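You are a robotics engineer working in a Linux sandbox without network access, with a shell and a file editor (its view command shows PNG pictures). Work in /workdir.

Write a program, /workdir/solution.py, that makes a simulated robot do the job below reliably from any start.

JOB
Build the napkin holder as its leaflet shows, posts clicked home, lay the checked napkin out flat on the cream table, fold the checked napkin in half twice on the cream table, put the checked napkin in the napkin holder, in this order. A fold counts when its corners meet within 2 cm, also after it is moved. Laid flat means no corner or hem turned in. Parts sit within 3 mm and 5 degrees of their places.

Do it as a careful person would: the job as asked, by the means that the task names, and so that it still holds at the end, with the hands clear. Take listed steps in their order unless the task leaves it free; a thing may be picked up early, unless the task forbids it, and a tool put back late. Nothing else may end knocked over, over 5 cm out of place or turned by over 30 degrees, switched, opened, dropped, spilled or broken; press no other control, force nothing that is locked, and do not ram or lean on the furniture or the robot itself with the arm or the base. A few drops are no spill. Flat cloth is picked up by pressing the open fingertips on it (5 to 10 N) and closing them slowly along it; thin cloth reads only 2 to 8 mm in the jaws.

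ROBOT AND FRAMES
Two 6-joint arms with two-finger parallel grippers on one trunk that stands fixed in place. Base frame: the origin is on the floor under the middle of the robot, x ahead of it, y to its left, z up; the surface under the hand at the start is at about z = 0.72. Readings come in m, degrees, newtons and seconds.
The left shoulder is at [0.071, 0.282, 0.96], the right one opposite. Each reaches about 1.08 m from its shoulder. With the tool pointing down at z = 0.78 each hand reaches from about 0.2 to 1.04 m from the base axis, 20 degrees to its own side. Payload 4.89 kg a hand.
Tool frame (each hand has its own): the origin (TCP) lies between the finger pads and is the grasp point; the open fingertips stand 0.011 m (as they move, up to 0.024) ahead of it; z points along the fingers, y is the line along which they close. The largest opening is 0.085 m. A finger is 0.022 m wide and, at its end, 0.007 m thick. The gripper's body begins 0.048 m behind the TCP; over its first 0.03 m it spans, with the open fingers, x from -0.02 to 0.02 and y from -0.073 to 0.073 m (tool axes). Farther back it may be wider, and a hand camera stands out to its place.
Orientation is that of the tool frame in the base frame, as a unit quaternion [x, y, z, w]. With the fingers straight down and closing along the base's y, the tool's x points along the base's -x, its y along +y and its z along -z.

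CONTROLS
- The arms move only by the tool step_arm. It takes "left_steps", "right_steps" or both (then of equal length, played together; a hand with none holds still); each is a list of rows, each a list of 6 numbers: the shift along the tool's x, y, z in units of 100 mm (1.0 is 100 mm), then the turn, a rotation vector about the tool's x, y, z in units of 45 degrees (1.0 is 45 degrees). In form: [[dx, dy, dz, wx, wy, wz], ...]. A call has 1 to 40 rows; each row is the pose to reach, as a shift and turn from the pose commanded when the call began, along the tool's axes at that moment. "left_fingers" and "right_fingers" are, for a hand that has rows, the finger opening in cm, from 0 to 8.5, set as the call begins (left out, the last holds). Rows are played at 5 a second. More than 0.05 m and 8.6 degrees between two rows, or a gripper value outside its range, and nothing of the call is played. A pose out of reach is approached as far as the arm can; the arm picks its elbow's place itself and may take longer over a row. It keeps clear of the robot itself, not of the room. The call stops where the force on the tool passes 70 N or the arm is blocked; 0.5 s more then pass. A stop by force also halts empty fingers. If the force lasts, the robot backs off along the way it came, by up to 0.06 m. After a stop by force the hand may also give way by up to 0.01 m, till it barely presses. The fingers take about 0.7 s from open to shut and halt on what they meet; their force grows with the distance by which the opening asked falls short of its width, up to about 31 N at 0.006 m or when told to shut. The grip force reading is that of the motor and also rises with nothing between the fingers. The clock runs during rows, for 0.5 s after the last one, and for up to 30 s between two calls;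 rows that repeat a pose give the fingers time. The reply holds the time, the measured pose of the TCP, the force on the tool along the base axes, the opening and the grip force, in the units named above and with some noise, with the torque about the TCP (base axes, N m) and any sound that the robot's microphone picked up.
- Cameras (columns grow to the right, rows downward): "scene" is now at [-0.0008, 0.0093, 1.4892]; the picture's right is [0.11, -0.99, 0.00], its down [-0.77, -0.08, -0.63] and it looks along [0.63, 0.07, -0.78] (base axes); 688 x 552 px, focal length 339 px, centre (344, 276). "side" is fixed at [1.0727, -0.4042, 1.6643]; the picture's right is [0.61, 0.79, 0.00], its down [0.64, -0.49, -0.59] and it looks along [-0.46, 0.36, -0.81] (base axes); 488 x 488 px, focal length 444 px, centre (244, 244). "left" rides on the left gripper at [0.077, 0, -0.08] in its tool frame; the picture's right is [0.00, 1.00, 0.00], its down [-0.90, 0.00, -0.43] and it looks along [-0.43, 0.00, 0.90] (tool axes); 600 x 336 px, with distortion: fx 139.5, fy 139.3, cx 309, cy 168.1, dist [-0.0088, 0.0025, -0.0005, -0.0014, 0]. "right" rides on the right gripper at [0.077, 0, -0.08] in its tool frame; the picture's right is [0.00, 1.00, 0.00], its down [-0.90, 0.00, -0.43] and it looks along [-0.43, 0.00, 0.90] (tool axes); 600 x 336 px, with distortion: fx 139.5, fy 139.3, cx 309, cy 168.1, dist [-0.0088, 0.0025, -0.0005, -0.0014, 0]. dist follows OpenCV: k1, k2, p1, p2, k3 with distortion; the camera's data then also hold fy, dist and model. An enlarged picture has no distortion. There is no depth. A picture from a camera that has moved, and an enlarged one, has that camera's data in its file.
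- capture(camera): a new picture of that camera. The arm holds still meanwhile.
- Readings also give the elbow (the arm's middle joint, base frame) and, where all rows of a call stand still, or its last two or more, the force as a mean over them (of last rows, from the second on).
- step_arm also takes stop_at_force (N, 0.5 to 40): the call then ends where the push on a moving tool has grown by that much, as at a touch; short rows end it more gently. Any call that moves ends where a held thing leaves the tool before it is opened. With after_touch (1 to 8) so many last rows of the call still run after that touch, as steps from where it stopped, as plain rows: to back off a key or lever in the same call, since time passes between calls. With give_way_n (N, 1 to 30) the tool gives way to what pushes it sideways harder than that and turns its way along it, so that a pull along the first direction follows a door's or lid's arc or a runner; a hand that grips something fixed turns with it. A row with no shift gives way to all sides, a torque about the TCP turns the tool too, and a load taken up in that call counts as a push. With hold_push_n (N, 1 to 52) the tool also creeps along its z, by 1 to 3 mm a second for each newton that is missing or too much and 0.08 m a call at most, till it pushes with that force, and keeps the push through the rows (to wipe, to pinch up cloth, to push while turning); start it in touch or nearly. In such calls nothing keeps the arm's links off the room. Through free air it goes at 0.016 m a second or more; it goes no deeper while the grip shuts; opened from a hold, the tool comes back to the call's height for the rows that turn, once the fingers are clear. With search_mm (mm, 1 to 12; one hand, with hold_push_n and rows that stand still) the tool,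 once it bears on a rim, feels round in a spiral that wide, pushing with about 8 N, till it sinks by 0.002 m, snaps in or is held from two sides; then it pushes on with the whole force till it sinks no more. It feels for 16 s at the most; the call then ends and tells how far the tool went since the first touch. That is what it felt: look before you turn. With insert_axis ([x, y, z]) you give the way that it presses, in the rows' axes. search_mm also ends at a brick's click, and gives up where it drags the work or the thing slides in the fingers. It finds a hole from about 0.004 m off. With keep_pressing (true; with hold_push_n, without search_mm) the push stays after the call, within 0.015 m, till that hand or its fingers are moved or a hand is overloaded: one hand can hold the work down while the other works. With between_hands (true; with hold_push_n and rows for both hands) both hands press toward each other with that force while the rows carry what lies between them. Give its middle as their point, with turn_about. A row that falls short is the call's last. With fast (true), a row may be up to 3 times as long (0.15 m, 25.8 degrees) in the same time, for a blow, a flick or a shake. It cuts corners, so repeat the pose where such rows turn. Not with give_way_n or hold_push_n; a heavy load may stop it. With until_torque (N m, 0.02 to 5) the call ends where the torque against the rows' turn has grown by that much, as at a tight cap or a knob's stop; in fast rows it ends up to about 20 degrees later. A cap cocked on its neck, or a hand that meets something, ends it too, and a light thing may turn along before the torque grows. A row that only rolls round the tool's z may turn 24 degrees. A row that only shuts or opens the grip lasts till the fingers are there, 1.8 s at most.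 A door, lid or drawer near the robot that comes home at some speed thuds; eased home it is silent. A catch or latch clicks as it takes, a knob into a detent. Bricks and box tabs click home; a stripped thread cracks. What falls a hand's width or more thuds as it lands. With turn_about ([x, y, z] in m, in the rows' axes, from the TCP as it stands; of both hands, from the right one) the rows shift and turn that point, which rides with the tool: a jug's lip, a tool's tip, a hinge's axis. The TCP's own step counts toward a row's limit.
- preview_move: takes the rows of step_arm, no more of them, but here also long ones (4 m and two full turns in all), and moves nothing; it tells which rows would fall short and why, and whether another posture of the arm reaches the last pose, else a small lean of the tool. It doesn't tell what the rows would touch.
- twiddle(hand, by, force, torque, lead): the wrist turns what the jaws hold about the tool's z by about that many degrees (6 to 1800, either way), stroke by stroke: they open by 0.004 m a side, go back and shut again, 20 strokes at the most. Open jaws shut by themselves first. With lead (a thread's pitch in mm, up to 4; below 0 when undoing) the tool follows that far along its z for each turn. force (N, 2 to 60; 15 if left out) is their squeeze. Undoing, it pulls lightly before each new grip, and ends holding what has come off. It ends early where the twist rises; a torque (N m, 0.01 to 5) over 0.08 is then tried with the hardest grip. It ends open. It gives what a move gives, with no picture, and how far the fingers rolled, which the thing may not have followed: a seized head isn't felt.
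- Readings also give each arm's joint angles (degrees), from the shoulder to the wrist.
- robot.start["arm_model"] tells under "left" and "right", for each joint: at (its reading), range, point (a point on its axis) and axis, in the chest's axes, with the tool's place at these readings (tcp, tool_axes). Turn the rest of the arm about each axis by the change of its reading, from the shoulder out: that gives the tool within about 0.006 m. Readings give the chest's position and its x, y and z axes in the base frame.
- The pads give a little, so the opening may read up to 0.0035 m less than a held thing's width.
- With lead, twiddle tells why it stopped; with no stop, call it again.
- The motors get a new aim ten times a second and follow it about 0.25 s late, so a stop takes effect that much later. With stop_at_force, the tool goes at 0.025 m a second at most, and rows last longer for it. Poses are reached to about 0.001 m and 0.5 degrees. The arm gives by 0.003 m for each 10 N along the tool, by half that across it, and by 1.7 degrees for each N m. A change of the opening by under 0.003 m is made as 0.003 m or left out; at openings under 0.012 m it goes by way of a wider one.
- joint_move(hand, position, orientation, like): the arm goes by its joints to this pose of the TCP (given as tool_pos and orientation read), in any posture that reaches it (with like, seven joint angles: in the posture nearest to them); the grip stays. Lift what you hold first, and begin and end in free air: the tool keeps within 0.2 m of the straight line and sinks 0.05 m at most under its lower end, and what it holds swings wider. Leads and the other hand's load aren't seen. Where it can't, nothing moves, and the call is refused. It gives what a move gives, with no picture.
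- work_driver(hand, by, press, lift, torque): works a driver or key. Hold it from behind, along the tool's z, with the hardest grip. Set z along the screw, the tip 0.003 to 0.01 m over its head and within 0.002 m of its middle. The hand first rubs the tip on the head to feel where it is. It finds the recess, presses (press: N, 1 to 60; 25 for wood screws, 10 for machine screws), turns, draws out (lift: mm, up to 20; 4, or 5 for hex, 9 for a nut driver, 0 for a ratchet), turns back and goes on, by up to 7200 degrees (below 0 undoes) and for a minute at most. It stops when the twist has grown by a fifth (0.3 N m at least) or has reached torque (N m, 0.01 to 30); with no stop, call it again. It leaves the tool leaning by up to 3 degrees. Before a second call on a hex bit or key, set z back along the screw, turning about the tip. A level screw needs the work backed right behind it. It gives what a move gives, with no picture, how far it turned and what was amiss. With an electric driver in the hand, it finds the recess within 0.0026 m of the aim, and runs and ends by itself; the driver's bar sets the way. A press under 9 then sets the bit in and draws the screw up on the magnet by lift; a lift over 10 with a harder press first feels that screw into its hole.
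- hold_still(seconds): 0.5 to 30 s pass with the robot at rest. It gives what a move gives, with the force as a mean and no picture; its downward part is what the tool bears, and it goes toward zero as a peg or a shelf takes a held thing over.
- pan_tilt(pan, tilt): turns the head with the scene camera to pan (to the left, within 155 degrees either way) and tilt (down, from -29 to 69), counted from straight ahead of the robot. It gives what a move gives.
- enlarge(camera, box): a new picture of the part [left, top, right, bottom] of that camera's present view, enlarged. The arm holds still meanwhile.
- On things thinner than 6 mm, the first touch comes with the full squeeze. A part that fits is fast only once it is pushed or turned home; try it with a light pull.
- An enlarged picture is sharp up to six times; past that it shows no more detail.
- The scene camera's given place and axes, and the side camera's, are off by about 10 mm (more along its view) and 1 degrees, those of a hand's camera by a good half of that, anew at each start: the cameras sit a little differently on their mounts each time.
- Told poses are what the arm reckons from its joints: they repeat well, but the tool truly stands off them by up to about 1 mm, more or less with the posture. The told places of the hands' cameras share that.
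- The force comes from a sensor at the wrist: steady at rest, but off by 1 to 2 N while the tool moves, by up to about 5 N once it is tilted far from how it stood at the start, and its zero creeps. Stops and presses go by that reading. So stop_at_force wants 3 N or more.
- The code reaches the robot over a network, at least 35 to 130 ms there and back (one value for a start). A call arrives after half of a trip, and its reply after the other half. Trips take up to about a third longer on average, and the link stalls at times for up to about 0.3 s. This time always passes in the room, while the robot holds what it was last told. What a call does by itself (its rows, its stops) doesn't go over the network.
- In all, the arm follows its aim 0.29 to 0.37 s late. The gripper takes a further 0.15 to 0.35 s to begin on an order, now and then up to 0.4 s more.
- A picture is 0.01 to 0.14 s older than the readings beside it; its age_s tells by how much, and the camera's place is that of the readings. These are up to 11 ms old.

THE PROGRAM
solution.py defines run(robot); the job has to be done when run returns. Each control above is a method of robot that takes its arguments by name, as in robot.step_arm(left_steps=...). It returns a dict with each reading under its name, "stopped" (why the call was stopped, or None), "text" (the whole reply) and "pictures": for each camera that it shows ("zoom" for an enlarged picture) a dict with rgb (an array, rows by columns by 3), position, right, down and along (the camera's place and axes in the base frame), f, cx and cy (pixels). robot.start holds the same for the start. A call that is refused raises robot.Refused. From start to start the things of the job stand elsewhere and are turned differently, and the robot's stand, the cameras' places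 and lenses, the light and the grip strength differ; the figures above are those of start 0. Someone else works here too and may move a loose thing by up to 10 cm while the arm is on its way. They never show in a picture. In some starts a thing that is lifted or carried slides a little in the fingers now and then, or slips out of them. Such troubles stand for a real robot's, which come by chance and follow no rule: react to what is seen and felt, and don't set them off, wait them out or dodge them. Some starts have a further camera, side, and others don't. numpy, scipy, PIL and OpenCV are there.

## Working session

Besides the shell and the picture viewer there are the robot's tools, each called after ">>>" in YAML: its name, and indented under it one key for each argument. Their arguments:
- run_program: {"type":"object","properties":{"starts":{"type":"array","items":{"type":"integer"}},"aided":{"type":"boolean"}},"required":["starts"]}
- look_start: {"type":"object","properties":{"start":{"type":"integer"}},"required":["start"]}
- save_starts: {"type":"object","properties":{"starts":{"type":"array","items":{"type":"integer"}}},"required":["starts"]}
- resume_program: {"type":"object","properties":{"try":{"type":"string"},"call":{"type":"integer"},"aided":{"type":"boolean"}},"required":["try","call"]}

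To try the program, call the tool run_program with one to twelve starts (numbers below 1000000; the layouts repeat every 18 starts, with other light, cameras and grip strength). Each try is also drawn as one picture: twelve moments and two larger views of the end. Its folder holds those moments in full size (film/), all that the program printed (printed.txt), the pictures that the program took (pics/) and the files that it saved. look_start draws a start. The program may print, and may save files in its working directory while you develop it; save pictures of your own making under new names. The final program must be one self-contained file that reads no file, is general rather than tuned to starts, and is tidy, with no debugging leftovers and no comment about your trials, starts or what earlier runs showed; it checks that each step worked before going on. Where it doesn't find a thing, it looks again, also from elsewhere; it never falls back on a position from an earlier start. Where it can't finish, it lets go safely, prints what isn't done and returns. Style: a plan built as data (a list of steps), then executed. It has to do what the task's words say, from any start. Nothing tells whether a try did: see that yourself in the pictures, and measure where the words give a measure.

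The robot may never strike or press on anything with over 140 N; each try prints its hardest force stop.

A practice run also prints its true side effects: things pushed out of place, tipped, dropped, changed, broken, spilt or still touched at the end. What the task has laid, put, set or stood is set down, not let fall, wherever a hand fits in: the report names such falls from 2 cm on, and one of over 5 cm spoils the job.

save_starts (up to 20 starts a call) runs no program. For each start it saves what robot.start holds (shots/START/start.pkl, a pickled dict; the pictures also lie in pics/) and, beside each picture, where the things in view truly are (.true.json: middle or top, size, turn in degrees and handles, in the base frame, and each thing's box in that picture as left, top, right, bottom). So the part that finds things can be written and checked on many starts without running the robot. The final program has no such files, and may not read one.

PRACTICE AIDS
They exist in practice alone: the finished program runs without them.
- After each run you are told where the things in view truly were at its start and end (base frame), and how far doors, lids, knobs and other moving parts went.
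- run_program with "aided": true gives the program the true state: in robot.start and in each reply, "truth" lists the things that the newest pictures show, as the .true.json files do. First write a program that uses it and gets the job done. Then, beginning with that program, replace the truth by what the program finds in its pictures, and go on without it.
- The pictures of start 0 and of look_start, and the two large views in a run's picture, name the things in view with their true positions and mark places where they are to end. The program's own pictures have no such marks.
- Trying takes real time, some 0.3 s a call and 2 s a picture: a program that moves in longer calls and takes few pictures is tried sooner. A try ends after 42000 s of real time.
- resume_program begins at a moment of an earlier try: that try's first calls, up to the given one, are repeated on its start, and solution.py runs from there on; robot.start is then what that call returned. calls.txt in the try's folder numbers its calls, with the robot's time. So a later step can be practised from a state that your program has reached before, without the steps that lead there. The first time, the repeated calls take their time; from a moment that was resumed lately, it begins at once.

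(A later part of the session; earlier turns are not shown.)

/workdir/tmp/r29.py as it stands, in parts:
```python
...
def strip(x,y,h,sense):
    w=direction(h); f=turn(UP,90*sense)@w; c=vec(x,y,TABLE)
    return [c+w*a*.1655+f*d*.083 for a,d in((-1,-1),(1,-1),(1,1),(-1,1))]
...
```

```bash
cd /workdir; sed -n 295,322p src/hands.py; cat src/flat.py src/room.py
```

```text
    """Move the hands apart, each by `most` at most, till the cloth pulls; tells how far each is to stay out."""
    before = held_line(present(bench, HANDS))[1]
    bench.rig.follow({hand: [shifted(bench.rig.tool(hand), unit(before) * side * most)] for hand, side in SIDES.items()},
                     speed=0.025, stop_at_force=3)
    after = held_line(present(bench, HANDS))[1]
    note('span', round(2 * norm(before), 3), round(2 * norm(after), 3))
    return max(0.0, norm(after) - norm(before) - 0.003)


def lift_off(bench, hands):
    """Raise the hands well clear, so that no cloth stays caught on a finger; arms that lie close together draw apart."""
    rig, blocks, ends = bench.rig, bench.blocks(), {}
    close = apart(bench, present(bench, HANDS)) < 0.08
    for hand in HANDS if close else hands:
        home, rise = unit(at_height(rig.arms[hand].root - rig.place(hand), 0)), max(0, TABLE + 0.24 - rig.place(hand)[2])
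        options = [shifted(rig.tool(hand), UP * rise + home * back + LEFT * SIDES[hand] * 0.08 * close)
                   for back in (0.06 * close, 0.1, 0.18, 0, -0.05)]
        ends[hand] = max(options, key=lambda tool: min(bench.room(hand, tool, WIDE, blocks), 0.01))
    move_hands(bench, [ends], 0.15)


def draw_back(bench, hands):
    for hand in hands:
        if bench.rig.place(hand)[2] < TABLE + 0.1:
            move_hands(bench, [withdrawn(present(bench, [hand]))], 0.1)
    if hands:
        lift_off(bench, hands)
    for hand in hands:


# ---------------------------------------------------------------- turning the napkin on the table

def pivot(bench):
    """The place near the free spot where the napkin has most room to turn."""
    blocks = bench.blocks()[1:]
    return max((bench.spot + vec(-x, y, 0) for x, y in itertools.product((0, 0.02, 0.04), (0, 0.04, 0.08))),
               key=lambda place: min(leeway(place[None], blocks), 0.24) - 0.3 * norm(place - bench.spot))


def stroke_course(bench, tools, place, spin):
    return (swung(bench, tools, place, spin * share) for share in np.linspace(0, 1, 2 + int(abs(spin) / 15)))


def best_stroke(bench, depth, middle, place, angle):
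    """The holds and tools with which both hands can turn the napkin by the largest share of the angle, and that share.
    `depth` tells how far points, counted from the napkin's middle, lie inside it."""
    blocks = bench.blocks()
    for strokes, radius, skew in itertools.product((1, 2, 3, 4), (0.11, 0.08), (0, 20, -20, 40, -40, 60, -60)):
        spin = angle / strokes
        line = 90 - spin / 2 + skew
        offsets = np.outer((radius, -radius), direction(line))
        if abs(spin) / 2 + abs(skew) < 85 and depth(offsets).min() > 0.022 and inside(bench.table, middle + offsets).min() > 0.03:
            pairs = [{hand: Hold(middle + offset, direction(line + closing), STILL, NARROW) for hand, offset in zip(HANDS, offsets)}
                     for closing in (0, 90)]
            options = [(cost, holds, tools) for holds in pairs for cost, tools in takes(bench, holds)]
            for _, holds, tools in sorted(options, key=lambda option: option[0]):
                if passes(bench, tools, stroke_course(bench, tools, place, spin), blocks):
                    return holds, tools, spin
    raise Trouble("the hands cannot turn the napkin")


def turn_napkin(bench, napkin, place, angle):
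    """Press both hands on the napkin, slide it to that place and turn it there, stroke by stroke."""
    middle, done = at_height(napkin.middle, TABLE), 0.0
    bench.turns += 1
    while middle is not place or abs(angle - done) > 1:
        holds, tools, spin = best_stroke(
            bench, lambda offsets: napkin.depth(napkin.middle + offsets @ turn(UP, done)), middle, place, angle - done)
        dbg_plan('turn', tools)
        note('plan turn', round(angle), round(spin), place[:2])
        hover(bench, tools, holds)
        press_on(bench, tools, PUSH)
        level = at_height(place, np.mean([fingertips(bench, hand)[2] for hand in HANDS]))
        if move_hands(bench, list(stroke_course(bench, present(bench, HANDS), level, spin)), 0.07, hold_push_n=PUSH)["stopped"]:
            raise Trouble("the hands met something while they turned the napkin")
        move_hands(bench, [raised(present(bench, HANDS), 0.06)], 0.12)
        lift_off(bench, HANDS)
        middle, done, bench.napkin = place, done + spin, place
        bench.hems = [turn(UP, spin) @ hem for hem in bench.hems]
        bench.trail = None if bench.trail is None else turn(UP, spin) @ bench.trail


# ---------------------------------------------------------------- laying the napkin out flat

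NEARLY = 0.87
Drape = collections.namedtuple("Drape", "drop span length width")
CONE, TRIANGLE, SQUARE = Drape(0.42, 0, 0.45, 0.18), Drape(0.235, 0.42, 0.25, 0.46), Drape(0.3, 0.29, SIDE, SIDE)
# The stops that draw the napkin onto the table, as (share of the way, share of the drop).
DRAWING = ((0.24, 0.93), (0.52, 0.62), (0.76, 0.35), (1, 0.11), (0.99, 0.02))
# A grasp with a `twist` can be had only once the napkin is turned by that angle.
Grasp = collections.namedtuple("Grasp", "cost shape holds front twist", defaults=(None,))
Landing = collections.namedtuple("Landing", "cost way centre run scraped")
Round = collections.namedtuple("Round", "cost grasp tools spin landing")


def beak_hold(tip, inset=0.028):
    """A pinch that folds the tip along its middle."""
    return Hold(tip.place - tip.out * inset, np.cross(UP, tip.out), STILL, 0.05)


def corner_hold(tip, inset=0.035):
    """A pinch in which the outer finger draws a corner inward."""
    return Hold(tip.place - tip.out * inset, -tip.out, -tip.out * 0.023, 0.046)


def hem_grasps(bench, napkin, cost, holds, front):
    """The napkin hangs open from the two ends of a hem. They are taken as they lie or after the napkin is turned."""
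    for pair in either_hand(*holds):
        yield Grasp(cost, SQUARE, pair, front)
    for way in (0, -90):
        twist, place = wrap(way - heading(front)), pivot(bench)
        spin = turn(UP, twist)
        moved = (hold._replace(point=place + spin @ (hold.point - napkin.middle), across=spin @ hold.across, drag=spin @ hold.drag)
                 for hold in holds)
        for pair in either_hand(*moved):
            yield Grasp(cost + 0.15 + abs(twist) / 1500 + 0.4 * bench.turns, SQUARE, pair, direction(way), twist)


def square_grasps(bench, napkin, stubborn):
    """What is turned in falls open if it hangs at the bottom, so the hem with the truest corners is taken. A corner that
    stays tucked under can be swept out once the napkin is laid on its other face."""
    corners, tips = napkin.corners, napkin.tips()
    inset = variant('inset', (0.035, 0.03))
    gaps = [norm(tip.place - corner) + max(0, abs(tip.angle - 100) - 12) / 1200 for tip, corner in zip(tips, corners)]
    for k in range(4):
        if max(gaps[k], gaps[k - 1]) < 0.085:
            holds = [corner_hold(tip, inset) if tip.angle > 70 else beak_hold(tip) for tip in (tips[k], tips[k - 1])]
            cost, front = 16 * (gaps[k] + gaps[k - 1]), unit(corners[k] - corners[k - 3])
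            yield from hem_grasps(bench, napkin, cost, holds, front)
            if stubborn and napkin.share > NEARLY:
                yield from hem_grasps(bench, napkin, cost - 1.5, holds, -front)


def triangle_grasps(bench, napkin, ends, lenience):
    """Where the napkin lies folded from corner to corner, its short sides are hems, and the upper of its two apexes is wanted.
    Which kind of pinch leaves the lower one behind depends on the weave, so they are tried in turn."""
    up = unit(np.cross(UP, ends[0].place - ends[1].place))
    up *= np.sign(up @ (napkin.middle - ends[0].place))
    apex = napkin.tip(up)
    hold = (corner_hold, beak_hold)[len(bench.missed) % 2](napkin.top_corner(apex))._replace(single=True)
    for end, far_end in (ends, ends[::-1]):
        side = apex.place - end.place
        if side @ up > 0.165 * lenience and apex.angle < 135 / lenience and 0.24 * lenience < norm(side) < 0.35:
            cost, front = 0.7 + 6 * abs(SIDE - norm(side)) + max(0, end.angle - 65) / 60, unit(np.cross(UP, side))
            yield from hem_grasps(bench, napkin, cost, (hold, beak_hold(end)), front * np.sign(front @ (end.place - far_end.place)))


def chord_grasps(bench, napkin):
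    """A cone has a corner at each end, and hung from these it becomes a triangle, if at times a crumpled one."""
    longest = max((direction(angle) for angle in range(0, 180, 10)), key=lambda way: np.ptp(napkin.rim @ way))
    ends = sorted((napkin.tip(way) for way in (longest, -longest)), key=lambda end: -end.place[1])
    chord, lenience = ends[0].place - ends[1].place, 0.84 if bench.rounds[-1:] == [TRIANGLE] else 1
    sides = list(triangle_grasps(bench, napkin, ends, lenience)) if 0.38 * lenience < napkin.share < 0.65 and norm(chord) > 0.34 else []
    cost, holds = 1.9 + 8 * max(0, 0.42 - norm(chord)) + 0.8 * bool(sides), dict(zip(HANDS, map(beak_hold, ends)))
    return sides + [Grasp(cost, TRIANGLE, holds, unit(np.cross(UP, chord)) * sense) for sense in (1, -1) if norm(chord) > 0.36]


def within_walls(bench, hold):
    """The hold, moved off the holder's sides if it lies on the plate."""
    if not on_holder(bench, hold.point):
        return hold
    return hold._replace(point=apply(bench.holder, apply(np.linalg.inv(bench.holder), hold.point).clip(-0.04, 0.04)))


def cone_grasps(bench, napkin):
    """Hung from any tip, the napkin becomes a cone; if no tip can be had, its middle has to do. Where cones do not open
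    it, its layers are parted there."""
    parting = len(list(itertools.takewhile(lambda shape: shape is CONE, bench.rounds[::-1]))) % 4 == 3 and len(bench.missed) < 3
    knot = napkin.plan.places(np.argwhere(napkin.stripes).mean(0)) if napkin.stripes.any() else napkin.middle
    tips = {tuple(tip.place.round(2)): tip for tip in (napkin.tip(direction(angle)) for angle in range(0, 360, 10))}
    deepest = napkin.plan.places(np.unravel_index(napkin.depths.argmax(), napkin.depths.shape))
    for hand, tip in itertools.product(HANDS, tips.values()):
        free = norm(tip.place - knot) if bench.trail is None else (tip.place - napkin.middle) @ bench.trail
        yield Grasp(3.9 - 4 * min(free, 0.25) + max(0, tip.angle - 85) / 60, CONE, {hand: beak_hold(tip)}, tip.out)
    for hand, angle in itertools.product(HANDS, (0, 90)):
        way = direction(angle + 30 * len(bench.missed))
        hold = within_walls(bench, beak_hold(Tip(deepest, way, 360), 0))._replace(single=parting)
        yield Grasp(2.4 if parting else 8, CONE, {hand: hold}, way)


def unfolding_grasps(bench, napkin):
    """A folded napkin falls open when it is lifted by its top layer, on the side where its hems lie."""
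    front = unit(sum(bench.hems))
    if len(bench.hems) == 1:
        tips = (napkin.tip(unit(front + np.cross(UP, front) * side)) for side in (1, -1))
        return hem_grasps(bench, napkin, 0, [corner_hold(tip, 0.045)._replace(single=True) for tip in tips], front)
    tip, misses = napkin.tip(front), len(bench.missed)
    holds = corner_hold(tip), beak_hold(tip, 0.06), corner_hold(tip, 0.1), beak_hold(tip, 0.12)
    hold = within_walls(bench, holds[misses % 4])._replace(single=misses < 4)
    return [Grasp(0, CONE, {hand: hold}, front) for hand in HANDS]


def grasps_on(bench, napkin):
    """The ways to take the napkin, best first. What has been tried in vain since the last cone counts for less."""
    tried = list(itertools.takewhile(lambda shape: shape is not CONE, bench.rounds[::-1]))
    found = [*cone_grasps(bench, napkin), *chord_grasps(bench, napkin), *(unfolding_grasps(bench, napkin) if bench.hems else ()),
             *(square_grasps(bench, napkin, bench.nearly >= 2) if napkin.share > 0.56 else ())]

    def cost(grasp):
        missed = sum(shape is grasp.shape and (grasp.twist is not None or norm(hold.point - place) < 0.03)
                     for hold in grasp.holds.values() for shape, place in bench.missed)
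        again = grasp.shape is SQUARE and tried[:1] == [SQUARE] and bench.trail is not None \
            and turn(UP, grasp.twist or 0) @ bench.trail @ grasp.front < -0.7
        return (grasp.cost + 0.4 * missed + (1.3 * (napkin.share < 0.7) + 0.1 * again) * tried.count(grasp.shape)
                + 4 * (grasp.shape is not SQUARE and napkin.share > 0.75))

    def on_table(hold):
        return inside(bench.table, hold.point + np.outer((-0.03, 0.03), hold.across)).min() > 0.008

    return sorted((grasp._replace(cost=cost(grasp)) for grasp in found if all(map(on_table, grasp.holds.values()))),
                  key=lambda grasp: grasp.cost)


def landings(bench, shape):
    """Where and which way that shape could be drawn onto the table; over its edge is best, which scrapes the cloth smooth."""
    blocks = bench.blocks()[1:]
    for angle, x, y, drag in itertools.product(range(0, 360, 30), (0, -0.04, 0.04), (0, 0.07, 0.14), (0.17, 0.13, 0.09, 0.05, 0.01)):
        way, centre, run = direction(angle), bench.spot + vec(x, y, 0), shape.length / 2 + drag
        foot, rim = rim_of(centre - way * run, way, 0, shape.width), rim_of(centre, way, shape.length, shape.width)
        overhang = -inside(bench.table, foot)
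        scraped = bool(overhang.min() > 0.015)
        if (drag < 0.1 or scraped and shape is SQUARE) and (shape is not CONE or overhang.max() < 0) \
                and clearance(bench, rim, blocks) > 0.005 and leeway(foot, blocks) > 0.015:
            askew = abs(wrap(angle, 90)) / 300 if shape is SQUARE else abs(wrap(angle - 90 * (shape is CONE), 180)) / 100
            yield Landing(1.2 * norm(centre - bench.spot) + max(3 * (0.09 - drag), (drag - 0.09) / 2) + askew
                          + (0.35 if shape is SQUARE else 0.15) * (not scraped) + 5 * max(0, 0.07 - leeway(rim, blocks)),
                          way, centre, run, scraped)


def course(bench, plan, tools, spread=0.0):
    """The stops that hang the napkin up and those that draw it onto the table."""
    shape, (_, way, centre, run, scraped) = plan.grasp.shape, plan.landing
    start, hang = held_line(tools)[0], centre - way * run
    top, length = max(0.33, shape.drop + 0.075), run + shape.length / 2 - 0.035
    lifting = (swung(bench, tools, start + along * (hang - start) + UP * z * top, plan.spin * spun, spread=-0.006)
               for along, z, spun in ((0.02, 0.18, 0), (0.1, 0.5, 0.1), (0.35, 0.85, 0.4), (0.7, 1, 0.75), (1, 1, 1)))
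    laying = (swung(bench, tools, hang + way * along * length + UP * z * shape.drop, plan.spin, spread=spread)
              for along, z in ((0, 1.13),) + ((0, 0.88),) * scraped + DRAWING)
    return lifting, laying


def feasible(bench, plan, start, stops, blocks):
    """Can the hands pass the stops and then open on the table?"""
    stops, kept = itertools.tee(stops)
    if not passes(bench, start, stops, blocks):
        return False
    ends = {hand: shifted(tool, ironing(tool, plan.landing.centre)) for hand, tool in list(kept)[-1].items()}
    return all(bench.room(hand, tool, IRON, blocks[1:]) > 0 for tools in (ends, withdrawn(ends)) for hand, tool in tools.items())


def rounds_for(bench, grasp, places):
    """All the rounds that begin with that grasp, feasible or not."""
    for (cost, tools), landing in itertools.product(takes(bench, grasp.holds), places):
        spin = wrap(heading(landing.way) - heading(grasp.front))
        if abs(spin) < (180 if len(tools) == 1 else 115 if grasp.twist is None else 5):
            yield Round(grasp.cost + 0.1 * cost + landing.cost + abs(spin) / 700, grasp, tools, spin, landing)


def best_round(bench, napkin):
    """The cheapest round that the arms can do."""
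    blocks, best = bench.blocks(), None
    places = {shape: list(landings(bench, shape)) for shape in (CONE, TRIANGLE, SQUARE)}
    for grasp in grasps_on(bench, napkin):
        limit = np.inf if best is None else best.cost
        if grasp.cost > limit:
            break
        for plan in sorted((plan for plan in rounds_for(bench, grasp, places[grasp.shape]) if plan.cost < limit), key=lambda plan: plan.cost):
            tools = dragged(plan.tools, grasp.holds)
            if feasible(bench, plan, tools, itertools.chain(*course(bench, plan, tools, 0.01)), blocks):
                best = plan
                break
    if best is None:
        raise Trouble("no hand reaches the napkin")
    return best


def catch(bench, napkin, hand, tool, hold):
    """Pinch with one hand, with a wider bite each time that the cloth does not buckle; tells whether it has what it wants."""
    inward = unit(at_height(napkin.middle - hold.point, 0))
    for wider in (0, 0.01, 0.02):
        bite = hold.bite + wider
        start = shifted(tool, inward * wider / 2 + tool[:3, 2] * (tip_reach(hold.bite) - tip_reach(bite)))
        if wider:
            glide(bench, [raised({hand: start}, 0.07)], 0.12, fingers=bite)
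        push = LIGHT if hold.single and not wider else PUSH
        press_on(bench, {hand: start}, push)
        caught = pinch(bench, {hand: hold._replace(drag=hold.drag * bite / hold.bite)}, push)
        if caught and not (hold.single and bench.rig.opening(hand) > TWO_LAYERS):
            return True
        iron_out(bench, [hand], napkin.middle)
        if caught:
            break
    return False


def take_up(bench, napkin, plan):
    shape, holds = plan.grasp.shape, plan.grasp.holds
    hover(bench, plan.tools, holds)
    for hand in sorted(holds, key=lambda hand: not holds[hand].single):
        if not catch(bench, napkin, hand, plan.tools[hand], holds[hand]):
            bench.missed.append((shape, holds[hand].point))
            if bench.pinches:
                iron_out(bench, bench.pinches, napkin.middle)
            raise Trouble("the fingers did not catch the cloth as they should")
    bench.missed, bench.hems, bench.turns = [], [], 0
    bench.rounds.append(shape)
    bench.flipped = shape is SQUARE and (held_line(plan.tools)[0] - napkin.middle) @ plan.grasp.front < 0
    bench.nearly *= not bench.flipped
    return present(bench, plan.tools)


def spread_out(bench, napkin, plan):
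    """One round: pinch the napkin up, let it hang, taut if from two hands, and draw it onto the table."""
    shape, landing = plan.grasp.shape, plan.landing
    dbg_round(plan)
    tools, spread = take_up(bench, napkin, plan), 0.0
    carry(bench, list(course(bench, plan, tools)[0]), 0.2)
    if len(tools) == 2:
        slack = max(0.01, shape.span / 2 - norm(held_line(tools)[1]))
        most = next((most for most in (slack, slack / 2) if feasible(
            bench, plan, present(bench, tools), course(bench, plan, tools, most)[1], bench.blocks())), 0.01)
        spread = draw_taut(bench, most + 0.008) - 0.008
        dbg_hang(bench)
    bench.napkin, bench.trail = landing.centre, -landing.way
    carry(bench, list(course(bench, plan, tools, spread)[1]), 0.16)
    dbg_hands(bench, 'laid', list(tools) if shape is SQUARE else [])
    iron_out(bench, list(tools), landing.centre)
    lift_off(bench, tools)


def sweeps(bench, napkin):
    """Holds for the places where the cloth falls short of its square: one fingertip holds it down while the other strokes
    outward over what is turned in. Much that is missing lies underneath, and would only be creased, unless the napkin has
    just been turned over."""
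    gaps, points, holds = napkin.gaps(), [], []
    faults = [gap for gap, blunt in zip(gaps, napkin.bluntness()) if gap[0] > 0.007 and blunt + gap[0] / 3 > 0.006]
    for gap, point, out in sorted(faults + [gap for gap in gaps[4:] if gap[0] > 0.012], key=lambda gap: -gap[0]):
        ray = point - np.outer(np.arange(np.clip(2 * gap + 0.012, 0.068, 0.13), 0.2, 0.002) - NARROW / 2, out)
        start = ray[np.argmax(napkin.depth(ray) > 0.015)]
        worthwhile = gap < 0.036 and napkin.share > 0.9 or bench.flipped and (point - napkin.middle) @ bench.trail > 0
        if all(norm(point - taken) > 0.07 for taken in points):
            points.append(point)
            if worthwhile and inside(bench.table, point) > 0:
                holds.append(Hold(start, out, out * (WIDE - NARROW) / 2, NARROW, WIDE))
    return holds[:6]


def pulls(bench, napkin):
    """If the napkin lies askew, the turn in which both hands draw its shorter diagonal out."""
    short, long = sorted(napkin.corners[:2] - napkin.corners[2:], key=norm)
    skew, centre = norm(long) - norm(short), napkin.corners.mean(0)
    holds = [Hold(centre + out * 0.13, np.cross(UP, out), out * (skew / 4 + 0.002), NARROW, NARROW) for out in (unit(short), -unit(short))]
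    note('skew', round(skew, 3))
    return [option[1:] for option in two_handed(bench, holds)[:1]] if skew > 0.02 and napkin.share > 0.92 else []


def well_placed(bench, napkin):
    return inside(bench.table, napkin.corners).min() > 0.003 and not (napkin.flat and first_fold(bench, napkin) is None)


def smooth(bench, napkin):
    """Sweep out what is turned in and pull the napkin square, for as long as that helps."""
    before = np.inf
    while napkin.share > (0.78 if bench.flipped else 0.9):
        note('blunt', (1000 * napkin.bluntness()).round(), napkin.flat, 'flipped' * bool(bench.flipped))
        if napkin.share > 0.9 and not well_placed(bench, napkin):
            turn_napkin(bench, napkin, bench.spot + napkin.middle - napkin.corners.mean(0),
                        -wrap(heading(napkin.corners[0] - napkin.corners[1]), 90))
            napkin, bench.turns = see_napkin(bench), 0
        missing, holds, pull = sum(max(0, gap) for gap, _, _ in napkin.gaps()), sweeps(bench, napkin), pulls(bench, napkin)
        if not holds + pull or missing > 0.8 * before:
            break
        for share, tools in itertools.chain(shared_out(bench, holds), pull):
            dbg_plan('sweep', tools)
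            hover(bench, tools, share)
            press_on(bench, tools, PUSH)
            move_hands(bench, [dragged(present(bench, tools), share)], 0.015,
                       fingers=max(hold.end for hold in share.values()), hold_push_n=PUSH)
            move_hands(bench, [raised(present(bench, tools), 0.06)], 0.12)
            lift_off(bench, tools)
        napkin, before = see_napkin(bench), missing
        if napkin.flat and napkin.share > 0.975 and well_placed(bench, napkin):
            break
    bench.nearly += napkin.share > NEARLY
    return napkin


def lay_flat(bench):
    """Spread and smooth the napkin, round by round, till its whole square shows within reach."""
    bench.rounds, bench.missed, bench.turns, bench.nearly, smoothed = [], [], 0, 0, None
    for _ in range(40):
        dbg_cap()
        try:
            napkin = last_seen(bench)
            if smoothed != len(bench.rounds):
                smoothed = len(bench.rounds)
                napkin = smooth(bench, napkin)
            if napkin.flat and well_placed(bench, napkin):
                bench.seen, bench.hems, bench.missed, bench.flipped = napkin, [], [], False
                return
            plan = best_round(bench, napkin)
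            if plan.grasp.twist is None:
                spread_out(bench, napkin, plan)
            else:
                turn_napkin(bench, napkin, pivot(bench), plan.grasp.twist)
        except Trouble as trouble:
            note('TROUBLE', trouble)
            free_hands(bench)
    raise Trouble("the napkin does not come flat")


# ---------------------------------------------------------------- a place for the napkin

def bare_cells(view, plan):
    """Where the view shows smooth table or the napkin."""
    maps = colour_maps(view)
    grain = np.hypot(*np.gradient(cv2.GaussianBlur(view.logs[..., 1], (0, 0), 0.8)))
    napkin = ndimage.binary_opening(plan.draw(view, maps["napkin"]) > 0.5, iterations=2)
    glare = view.rgb.min(2) > 175
    smooth = plan.draw(view, np.maximum(maps["table"], glare) * ramp(grain, 0.05, 0.025)) > 0.5
    return ndimage.binary_opening(smooth | ndimage.binary_dilation(napkin, iterations=10), np.ones((13, 13)))


def survey(bench):
    """Find how far the things behind the holder reach; tells how far the holder can slide to the right."""
    holder = bench.holder[:3, 3]
    plan = Plan(holder, 0.9, 0.005)
    places = plan.grid()
    free = on_holder(bench, places, 0.035)
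    for y in (-0.35, 0, 0.4):
        view = look_down(bench, at_height(holder + LEFT * y, TABLE), 0.5)
        free |= bare_cells(view, plan)
        dbg(view, 'map')
    taken = ~ndimage.binary_closing(free, iterations=3) & (inside(bench.table, places) > 0.04)
    taken = places[ndimage.binary_opening(taken, np.ones((5, 5)))] - holder
    behind = taken[(taken[:, 0] > 0.12) & (taken[:, 0] < 0.26) & (np.abs(taken[:, 1]) < 0.45)] + holder
    if len(behind):
        bench.back, bench.back_end = max(bench.back, behind[:, 0].min()), behind[:, 1].max() + 0.02
    beside = taken[(np.abs(taken[:, 0]) < 0.1) & (taken[:, 1] < 0)]
    return min(0.45, -beside[:, 1].max(initial=-1) - SLAB.half[0] - 0.02)


def leeway(points, blocks):
    """How far the points on the table stay from the blocks."""
    return room_around(np.c_[points[:, :2], np.full(len(points), TABLE + 0.01), np.zeros(len(points))], blocks)


def clearance(bench, points, blocks):
    """How far the points on the table stay from its edge and from the blocks."""
    return min(inside(bench.table, points).min(), leeway(points, blocks))


def rim_of(middle, along, length, width):
    """Points round a rectangle whose length lies along that way."""
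    spots = np.array([(a, b) for a in (-0.5, 0, 0.5) for b in (-0.5, 0, 0.5)])
    return middle + spots @ (along * length, np.cross(UP, along) * width)


def strain(bench, spot):
    """How awkward it is for the arms to work on a napkin that is spread out about the spot."""
    total = (max(0, spot[0] + 0.24 - bench.table[:, 0].max()) / 0.03) ** 2
    for hand, side in SIDES.items():
        near, far = (norm(at_height(spot + vec(x, side * SIDE / 2, 0) - bench.rig.arms[hand].root, 0))
                     for x in (-SIDE / 2, SIDE / 2))
        total += (max(0, far - 0.8) / 0.1) ** 2 + (max(0, 0.45 - near) / 0.07) ** 2
    return total + (max(0, 0.57 - spot[0]) / 0.06) ** 2 + (max(0, abs(spot[1]) - 0.05) / 0.12) ** 2


def choose_spot(bench):
    """Choose a free spot for the napkin that both hands reach, and a berth for the holder to the right of it."""
    bench.heap = None
    check_holder(bench)
    run, holder, blocks = survey(bench), bench.holder[:3, 3], bench.fixtures()[1:]

    def cost(spot):
        shift = max(0, holder[1] - spot[1] + 0.43)
        spare = clearance(bench, rim_of(spot, AHEAD, SIDE, SIDE + 0.08), blocks)
        if spare < 0.01 or shift > run + 0.07:
            return np.inf
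        return strain(bench, spot) + shift + 20 * max(0, shift - run) + 40 * max(0, 0.035 - spare)

    bench.spot = min(Plan(holder, 0.6, 0.015).grid().reshape(-1, 3), key=cost)
    if cost(bench.spot) == np.inf:
        raise Trouble("there is no room on the table for the napkin")
    shift = np.clip(holder[1] - bench.spot[1] + 0.43, 0, run)
    bench.berth = holder - LEFT * shift - AHEAD * min(0.03, shift / 4)
    note('room', bench.spot, 'run', run, 'shift', shift, 'back', bench.back, bench.back_end, 'holder', holder)


def clear_spot(bench):
    check_holder(bench)
    shift = at_height(np.minimum(bench.berth - bench.holder[:3, 3], 0), 0)
    if shift[1] < -0.025:
        bench.seen = None
        pull_holder(bench, RIGHT_SLAT, shift)
```

```bash
cd /workdir; cat mock.py; cat edit.py; diff tmp/v077/fold.py src/fold.py; diff tmp/v077/hands.py src/hands.py
```

```text
"""offline kinematic mock of the cloth stage, for all layouts"""
import sys,os,pickle,time,traceback
sys.path.insert(0,'/workdir'); import lib
os.chdir('/workdir/tmp/mock')
g=lib.load('core','eye','fit','find','outline','bench','build','hands','room','flat','fold','dev','main'); globals().update(g); g['DETAIL']=g['AGAIN']=False
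BASES={0:(.67,.046),1:(.79,.045),2:(.84,.045),3:(.69,.045),4:(.59,-.355),5:(.74,-.005),6:(.64,-.105),7:(.44,-.105),8:(.69,-.055),9:(.49,.145),10:(.84,-.305),11:(.84,-.205),13:(.89,.045),14:(.59,-.455),15:(.84,-.055),16:(.54,-.005)}
class Robot:
    class Refused(Exception): pass
    def __init__(s,n):
        s.start=pickle.load(open(f'/workdir/shots/{n}/start.pkl','rb')); s.base=vec(*BASES[n],TABLE); s.holder=s.base.copy()
        s.T={h:pose(s.start[h+'_tool_pos'],Rotation.from_quat(s.start[h+'_orientation']).as_matrix()) for h in HANDS}; s.o={h:.085 for h in HANDS}; s.t=0
        s.mount={h:np.linalg.inv(s.T[h])@camera_frame(s.start['pictures'][h]) for h in HANDS}
        s.cloth=(s.base+(0,.4,0),20,.17,.13,0); s.bad=[]; s.minapart=1
    def reply(s,**k):
        r=dict(t=s.t,text='',stopped=None,**k)
        for h in HANDS: r.update({h+'_tool_pos':s.T[h][:3,3].copy(),h+'_orientation':Rotation.from_matrix(s.T[h][:3,:3]).as_quat(),h+'_opening':s.o[h],h+'_ft_force':[0,0,0],h+'_gripper_force':0})
        return r
    def step_arm(s,**k):
        T0={h:s.T[h].copy() for h in HANDS}; n=max(len(k.get(h+'_steps',[])) for h in HANDS)
        for i in range(n):
            for h in HANDS:
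                if h+'_steps' not in k: continue
                r=np.array(k[h+'_steps'][i]); T=T0[h]@pose(r[:3]/10,rotation(r[3:]*np.pi/4)); d,a=gap_between(s.T[h],T)
                if d>.05 or a>8.6: s.bad.append(('row',h,round(d,3),round(a,1)))
                s.T[h]=T; m=s.bench.rig.arms[h].margin(T)
                if m<2: s.bad.append((s.stage,h,T[:3,3].round(2).tolist(),round(m)))
                else:
                    b=hand_balls(round(s.o[h],3)).copy(); b[:,:3]=apply(T,b[:,:3]); rr=room_around(b,s.bench.blocks()[1:])
                    if rr<0.001: s.bad.append((s.stage,h,'room',T[:3,3].round(2).tolist(),round(rr,3)))
            if all(s.bench.rig.arms[h].solve(s.T[h]) is not None for h in HANDS):
                a=apart(s.bench,s.T)
                if a<0.0: s.bad.append((s.stage,'apart',round(a,3)))
            if k.get('stop_at_force')==3 and 'left_steps' in k and norm((s.T['left']-s.T['right'])[:3,3])>(.39 if s.cloth[3]<.1 else .26): break
        for h in HANDS:
            if h+'_fingers' in k: s.o[h]=max(k[h+'_fingers']/100,.003 if s.stage in('fold','put_away','after release') else .002)
        s.t+=n/5+.6
        return s.reply()
    def enlarge(s,camera,box):
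        C=s.T[camera]@s.mount[camera]; l,t,r,b=box; z=min(600/(r-l),332/(b-t)); f=139.5*z; cx=300-((l+r)/2-309)*z; cy=166-((t+b)/2-168)*z
        u,v=np.meshgrid(np.arange(600)+.5,np.arange(332)+.5); d=np.dstack([(u-cx)/f,(v-cy)/f,np.ones_like(u)])@C[:3,:3].T
        P=C[:3,3]+d*((TABLE-C[2,3])/np.minimum(d[...,2],-1e-3))[...,None]; Q=P-s.base
        im=np.zeros((332,600,3))+(90,60,30); im[(Q[...,0]>-.245)&(Q[...,0]<.435)&(Q[...,1]<.66)]=(220,200,170)
        im[(Q[...,0]>.15)&(Q[...,1]<.05)&(Q[...,1]>-.4)]=(160,160,165); im[(abs(Q[...,1]+.77)<.13)&(abs(Q[...,0])<.1)]=(200,60,50)
        im[np.abs(P-s.bench.holder[:3,3])[...,:2].max(-1)<.127]=(80,75,72)
        c,yaw,a,b,cut=s.cloth; L=(P-c)@turn(UP,yaw); L[...,0]+=L[...,1]*.07*('K' in os.environ and a>.3 and b>.3); m=(abs(L[...,0])<a/2+.003)&(abs(L[...,1])<b/2+.003)&(L[...,0]+L[...,1]<(a+b)/2+.01-cut)
        im[m]=(70,110,170); im[m&((abs(wrap(L[...,0],.083))<.003)|(abs(wrap(L[...,1],.083))<.003))&(np.abs(L[...,:2]).max(-1)<.162)&(np.abs(L[...,:2]).min(-1)<.12)]=(205,200,215)
        return s.reply(pictures={'zoom':dict(rgb=im.astype(np.uint8),position=C[:3,3],right=C[:3,0],down=C[:3,1],along=C[:3,2],f=f,cx=cx,cy=cy)})
def test(n):
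    r=Robot(n); b=r.bench=Bench(r); B=r.base; open('log.txt','w'); said=[]
    g['note']=lambda *a: said.append(' '.join(map(str,a))) if a[0] in('blunt','plan fetch','fold','plan','plan turn','turn','TROUBLE','sweep','crease','DEBUGFAIL') else None
    if 'D' not in os.environ: g['dbg']=g['dbg_cloth']=lambda *a:None
    b.holder=pose(B+UP*.012-AHEAD*(.09 if B[0]>.78 else 0)); b.fitted={s:(POST if s[0]=='post' else SLAT) for s in SEATS}; b.back=B[0]+.147
    b.table=np.array([B+vec(x,y,0) for x,y in((-.245,-1.2),(.32,-1.2),(.32,.66),(-.245,.66))]); b.napkin=r.cloth[0]
    for e in b.eyes.values(): e.white=np.log(vec(232,212,182))-np.log(vec(232,212,182)).mean()
    g['check_holder']=g['track_holder']=lambda *a:True; ORIG.setdefault('rise',g['rise']); g['rise']=lambda *a:(ORIG['rise'](*a),.01)[1]
    def pull(bench,seat,shift):
        bench.holder=shifted(bench.holder,shift)
        if r.next==1: st()
    g['pull_holder']=pull
    def wrapf(name,before,after):
        o=ORIG.setdefault(name,g[name])
        def w(*a):
            r.stage=name; before(*a); x=o(*a); after(*a); r.stage='after '+name; return x
        g[name]=w
    nop=lambda *a:None; r.k=0; r.next=None
    def sp(bench,nap,plan):
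        sh=plan.grasp.shape; plan=plan.landing; w=heading(plan.way); r.k+=sh is SQUARE
        r.cloth=(plan.centre,w,.42,.07,0) if sh is CONE else (plan.centre+plan.way*.1,w-45,.328,.328,.33) if sh is TRIANGLE else (plan.centre,w+2,.328,.328,.1*(r.k==1) if 'F' not in os.environ else .05*(r.k<=3))
    def fo(bench,nap,plan,*a): r.next=plan and (plan.centre,heading(plan.way),.156,.331 if not bench.hems else .156,0)
    def st(*a): r.next=(at_height(b.holder[:3,3],TABLE),0,.16,.16,0)
    def rel(*a):
        if r.next: r.cloth,r.next=r.next,None
    def tn(bench,nap,place,angle):
        c,yaw,*rest=r.cloth; r.cloth=(place+turn(UP,angle)@at_height(c-nap.middle,0),yaw+angle,*rest)
    wrapf('turn_napkin',nop,tn); wrapf('spread_out',nop,sp); wrapf('fold',fo,nop); wrapf('put_away',st,nop); wrapf('release',nop,rel)
    r.stage='start'; t=time.time()
    try:
        for h in HANDS: b.park(h)
        for step in PLAN[9:]: g[step.action.__name__](b,*step.arguments)
        if 'U' in os.environ: r.k=0; r.next=1; g['clear_spot'](b); r.cloth,r.next=r.next,None; g['lay_flat'](b); g['fold_once'](b); r.k=0; g['lay_flat'](b)
        res='ok'
    except Trouble as e: res=f'{step.name}: {e}'
    seen={}
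    for x in r.bad: seen.setdefault(x[:3] if x[2]=='room' else x[:2],x)
    print(n,BASES[n],res,'spot',None if b.spot is None else b.spot[:2].round(2),'holder',b.holder[:2,3].round(2),'t',round(r.t),'cpu',round(time.time()-t),len(r.bad),list(seen.values())[:5],''.join('\n      '+x for x in said[-int(os.environ.get('N',6)):]),flush=True)
ORIG={}
for n in map(int,sys.argv[1:]) if sys.argv[1:] else BASES: test(n)
"dev: small source editing helpers"
import re
def sub(path, old, new):
    s = open(path).read()
    assert s.count(old) == 1, (path, s.count(old), old)
    open(path, 'w').write(s.replace(old, new))
def swap(path, name, new, indent=''):
    "replace a def by name; empty new removes it"
    s = open(path).read()
    start = re.search(rf'^{indent}def {name}\(', s, re.M).start()
    ends = [x for x in re.finditer(r'\n\n+( *)\S', s[start:]) if len(x.group(1)) <= len(indent)]
    end = start + ends[0].start() if ends else len(s.rstrip('\n'))
    open(path, 'w').write(s[:start] + new.strip('\n') + s[end:] if new.strip() else s[:start].rstrip('\n') + s[end:])
5c5
< HALF, STRIPE = 0.156, 0.0064
---
> HALF, STRIPE, HEM = 0.156, 0.0064, 0.005
14,16c14,17
< def line_pinches(bench, ends, acrosses, gaps=(0.012,)):
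<     """The ways for both hands to raise a small, even pleat at the two ends of a line."""
<     return two_handed(bench, [Hold(end, across, STILL, 0.038) for end, across in zip(ends, acrosses)], gaps)
---
> def line_pinches(bench, ends, acrosses, gaps=(0.012,), hem=STILL):
>     """The ways for both hands to raise a small, even pleat at the two ends of a line. Where two hems lie on each other at its
>     first end, facing the way `hem`, only the fingertips' corners press on them, which drives the lower one too."""
>     return two_handed(bench, [Hold(end, across, STILL, 0.038, lean=lean) for end, across, lean in zip(ends, acrosses, (hem, STILL))], gaps)
82,85c83,86
<     edges = np.array([napkin.edge(ends.mean(0), short * sense) for sense in (1, -1)])
<     inward, across = unit(edges[1] - edges[0]) * 0.012, unit(ends[0] - ends[1])
<     return [(0.7 * cost, holds, tools, np.cross(UP, inward) * sense)
<             for cost, holds, tools in line_pinches(bench, edges + (inward, -inward), (across, across), (0.012, 0.045)) for sense in (1, -1)]
---
>     hem, across = unit(short) * np.sign(short @ bench.hems[0]), unit(ends[0] - ends[1])
>     points = [napkin.edge(ends.mean(0), out) - out * inset for out, inset in ((hem, 0), (-hem, 0.012))]
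>     return [(0.7 * cost, holds, tools, np.cross(UP, hem) * sense)
>             for cost, holds, tools in line_pinches(bench, points, (across, across), (0.012, 0.045), hem) for sense in (1, -1)]
107a109,119
> def hem_offset(view, point, out):
>     """How far out from the point the cloth ends."""
>     offsets = np.arange(-0.015, 0.03, 0.0005)
>     places = point + np.outer(offsets, out)[:, None] + np.outer(np.linspace(-0.024, 0.024, 17), np.cross(UP, out))
>     red, _, blue = untinted(view)
>     profile = np.median(view.sample(view.project(places), blue - red), axis=1)
>     bare = profile[-6:].mean()
>     end = np.flatnonzero(profile > bare + 0.1).max(initial=0)
>     return offsets[np.flatnonzero(profile > (bare + profile[max(0, end - 6)]) / 2).max(initial=0)]
> 
> 
109,113c121,127
<     """The tool pose moved along its closing line, so that the napkin's middle line lies midway between the fingers. That line
<     is the edge of the middle stripe which faces the white hem."""
<     inward = unit(napkin.middle - hold.point)
<     offset = stripe_offset(bench.eyes[hand].look(area(hold.point, 0.06, 0)), hold.point, hold.across, inward * 0.025)
<     white = np.sign(napkin.paleness(hold.across) - napkin.paleness(-hold.across))
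---
>     """The tool pose moved so that the napkin's middle line lies midway between the fingers, and leaning fingers press just
>     inside the hem. That line is the edge of the middle stripe which faces the white hem."""
>     view = bench.eyes[hand].look(area(hold.point, 0.06, 0))
>     offset = stripe_offset(view, hold.point, hold.across, unit(napkin.middle - hold.point) * 0.025)
>     if offset is not None:
>         white = np.sign(napkin.paleness(hold.across) - napkin.paleness(-hold.across))
>         tool = shifted(tool, hold.across * (offset + white * STRIPE / 2))
115c129,132
<     return tool if offset is None else shifted(tool, hold.across * (offset + white * STRIPE / 2))
---
>     if hold.lean.any():
>         tool = shifted(tool, hold.lean * (np.clip(hem_offset(view, hold.point, hold.lean), -0.008, 0.014) - HEM))
>         note('hem', hem_offset(view, hold.point, hold.lean), 'white' * bool(napkin.paleness(hold.lean) > 0.15))
>     return tool
119,121c136,138
<     """Pinch both layers of the halved napkin, anew while the hand at its hems has only one; tells whether both hands hold it."""
<     hem = bench.hems[0]
<     at_hem = max(holds, key=lambda hand: holds[hand].point @ hem)
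---
>     """Pinch both layers of the halved napkin; tells whether the hands hold them. While the lower hem stays flat, the fingers
>     smooth the pleat out again and take a wider bite."""
>     hand = next(hand for hand, hold in holds.items() if hold.lean.any())
123,130c140,150
<     press_on(bench, tools, FIRM, -hem * 0.008)
<     for tries_left in (2, 1, 0):
<         caught = pinch(bench, holds, FIRM)
<         if caught and bench.rig.opening(at_hem) > TWO_LAYERS or not tries_left:
<             return caught
<         dbg_hands(bench, 'thin', [at_hem])
<         bench.rig.stay(HANDS, 5, hold_push_n=FIRM)
<         bench.rig.stay(HANDS, 6, fingers=holds[at_hem].bite, hold_push_n=FIRM)
---
>     press_on(bench, tools, FIRM, -holds[hand].lean * 0.008)
>     for bite in REBITES:
>         if bite:
>             bench.rig.stay(HANDS, 5, hold_push_n=FIRM)
>             bench.rig.stay(HANDS, 6, fingers=bite, hold_push_n=FIRM)
>             dbg_hands(bench, 'open', [hand], ZOOM)
>         if pinch(bench, holds, FIRM) and bench.rig.opening(hand) > TWO_LAYERS:
>             dbg_hands(bench, 'thick', [hand], ZOOM)
>             return True
>         dbg_hands(bench, 'thin', [hand], ZOOM)
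>     return False
8,9c8,9
< # moves by `drag`. A `single` hold is to take only the uppermost of several layers.
< Hold = collections.namedtuple("Hold", "point across drag bite end single", defaults=(0.008, False))
---
> # moves by `drag`. A `single` hold is to take only the uppermost of several layers. With `lean`, the hand has to lean that way.
> Hold = collections.namedtuple("Hold", "point across drag bite end single lean", defaults=(0.008, False, STILL))
104a105,106
>         if -axes[:, 2] @ hold.lean < 0.1 * norm(hold.lean):
>             continue
246c248
<     have caught it. The lowest layer is held only if they shut before they rise."""
---
>     have caught it."""
252,253d253
<     if push == FIRM:
<         rig.stay(list(holds), 3, fingers=0)
```

```bash
cd /workdir; python3 - <<'E'
import glob,re
for d in sorted(glob.glob('runs/07[67]_start*'))+sorted(glob.glob('runs/08[5-9]_start*'))+sorted(glob.glob('runs/090_start*')):
    try: L=open(d+'/log.txt').read().split('\n')
    except: continue
    step='';out=[]
    for l in L:
        if '>> STEP' in l:
            step=l.split('STEP')[1].strip()
            if step.startswith('fold') or step.startswith('put'): out.append('|'+('F2' if 'again' in step else 'F1' if step.startswith('fold') else 'P'))
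        if '>> pinch' in l and (step.startswith('fold') or step.startswith('put') or '08' in d[:8] or '09' in d[:8]):
            out.append('/'.join(str(round(float(x)*1e4)) for x in re.findall(r'\((\d[\d.e-]*),',l)))
        if 'RESULT' in l: out.append('=> '+' '.join(l.split()[3:10]))
    print(d[5:],' '.join(out))
E
```

```text
076_start132 |F1 20/20 |F2 24/24 |P 27/24
076_start133 |F1 16/20 |F2 16/24 |P 20/24
076_start134 |F1 16/16 |F2 23/23 |P 20/20
076_start135 |F1 15/15 |F2 15/20 |P 15/15
076_start136 |F1 20/20 |F2 20/29 |P 20/23 |F1 20/20 |F2 23/29 |P 29/23
076_start137 |F1 19/15 |F2 28/19 |P 25/15
076_start138 |F1 21/21 |F2 21/25 |P 25/32
076_start139 
076_start140 |F1 19/19 |F2 19/19 |P 19/19 |F1 19/19 |F2 17/17 |P 17/17
076_start141 |F1 17/21 |F2 27/21 |P 27/21 |F1 21/21 |F2 27/27 |P 27/27
076_start142 |F1 21/21 |F2 29/29 |P 29/31 |F1 21/21 |F2 21/23 |P 29/29
076_start143 |F1 19/19 |F2 19/29 |P 19/24
077_start144 |F1 19/19 |F2 24/24 |P 24/24 => across 6 rise 7 true 12 xy => across 8 rise 7 true 13 xy
077_start145 |F1 21/21 |F2 17/21 17/21 17/21 |P 17/21
077_start146 |F1 20/16 |F2 20/23 |P 20/27 => across 1 rise 10 true 15 xy => across 7 rise 9 true 16 xy
077_start147 |F1 20/20 |F2 20/17 20/17 20/20 |P 20/17
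077_start148 |F1 19/19 |F2 24/27 |P 24/24 => across 4 rise 15 true 27 xy => across 2 rise 12 true 25 xy
077_start149 |F1 20/20 |F2 15/24 |P 15/20 => across 16 rise 2 true 21 xy |F1 20/15 |F2 15/20 20/20 20/24 |P 28/24 => across 18 rise 10 true 22 xy
077_start150 |F1 20/20 |F2 20/23 |P 20/20 => across 47 rise 9 true 46 xy
077_start151 |F1 15/19 |F1 19/19 |F2 23/27 |P 23/23 => across 1 rise 5 true 9 xy
077_start152 |F1 20/20 |F2 20/20 20/24 |P 24/24 => across 18 rise 4 true 19 xy |F1 20/20 |F2 20/20 20/20 20/20 |P 16/20
077_start153 |F1 0/21 |F1 |F1 21/21 |F2 21/32 |P 25/29 => across 12 rise 5 true 12 xy |F1 15/15 |F2 25/21 29/29 |P 25/25 => across 10 rise 10 true 17 xy => across 9 rise 8 true 19 xy
077_start154 |F1 19/16 |F2 16/19 19/29 |P 16/29
077_start155 |F1 20/20 |F2 24/20 24/20 24/24 |P 24/24 => across 2 rise 6 true 11 xy |F1 20/20 |F2 20/20 20/20 20/20 |P 15/15
085_start147 20/17
086_start147 20/20
087_start147 20/20
088_start147 20/20 20 28
089_start147 20/20 25/95
090_start147 20/20 17/20 20/31
```

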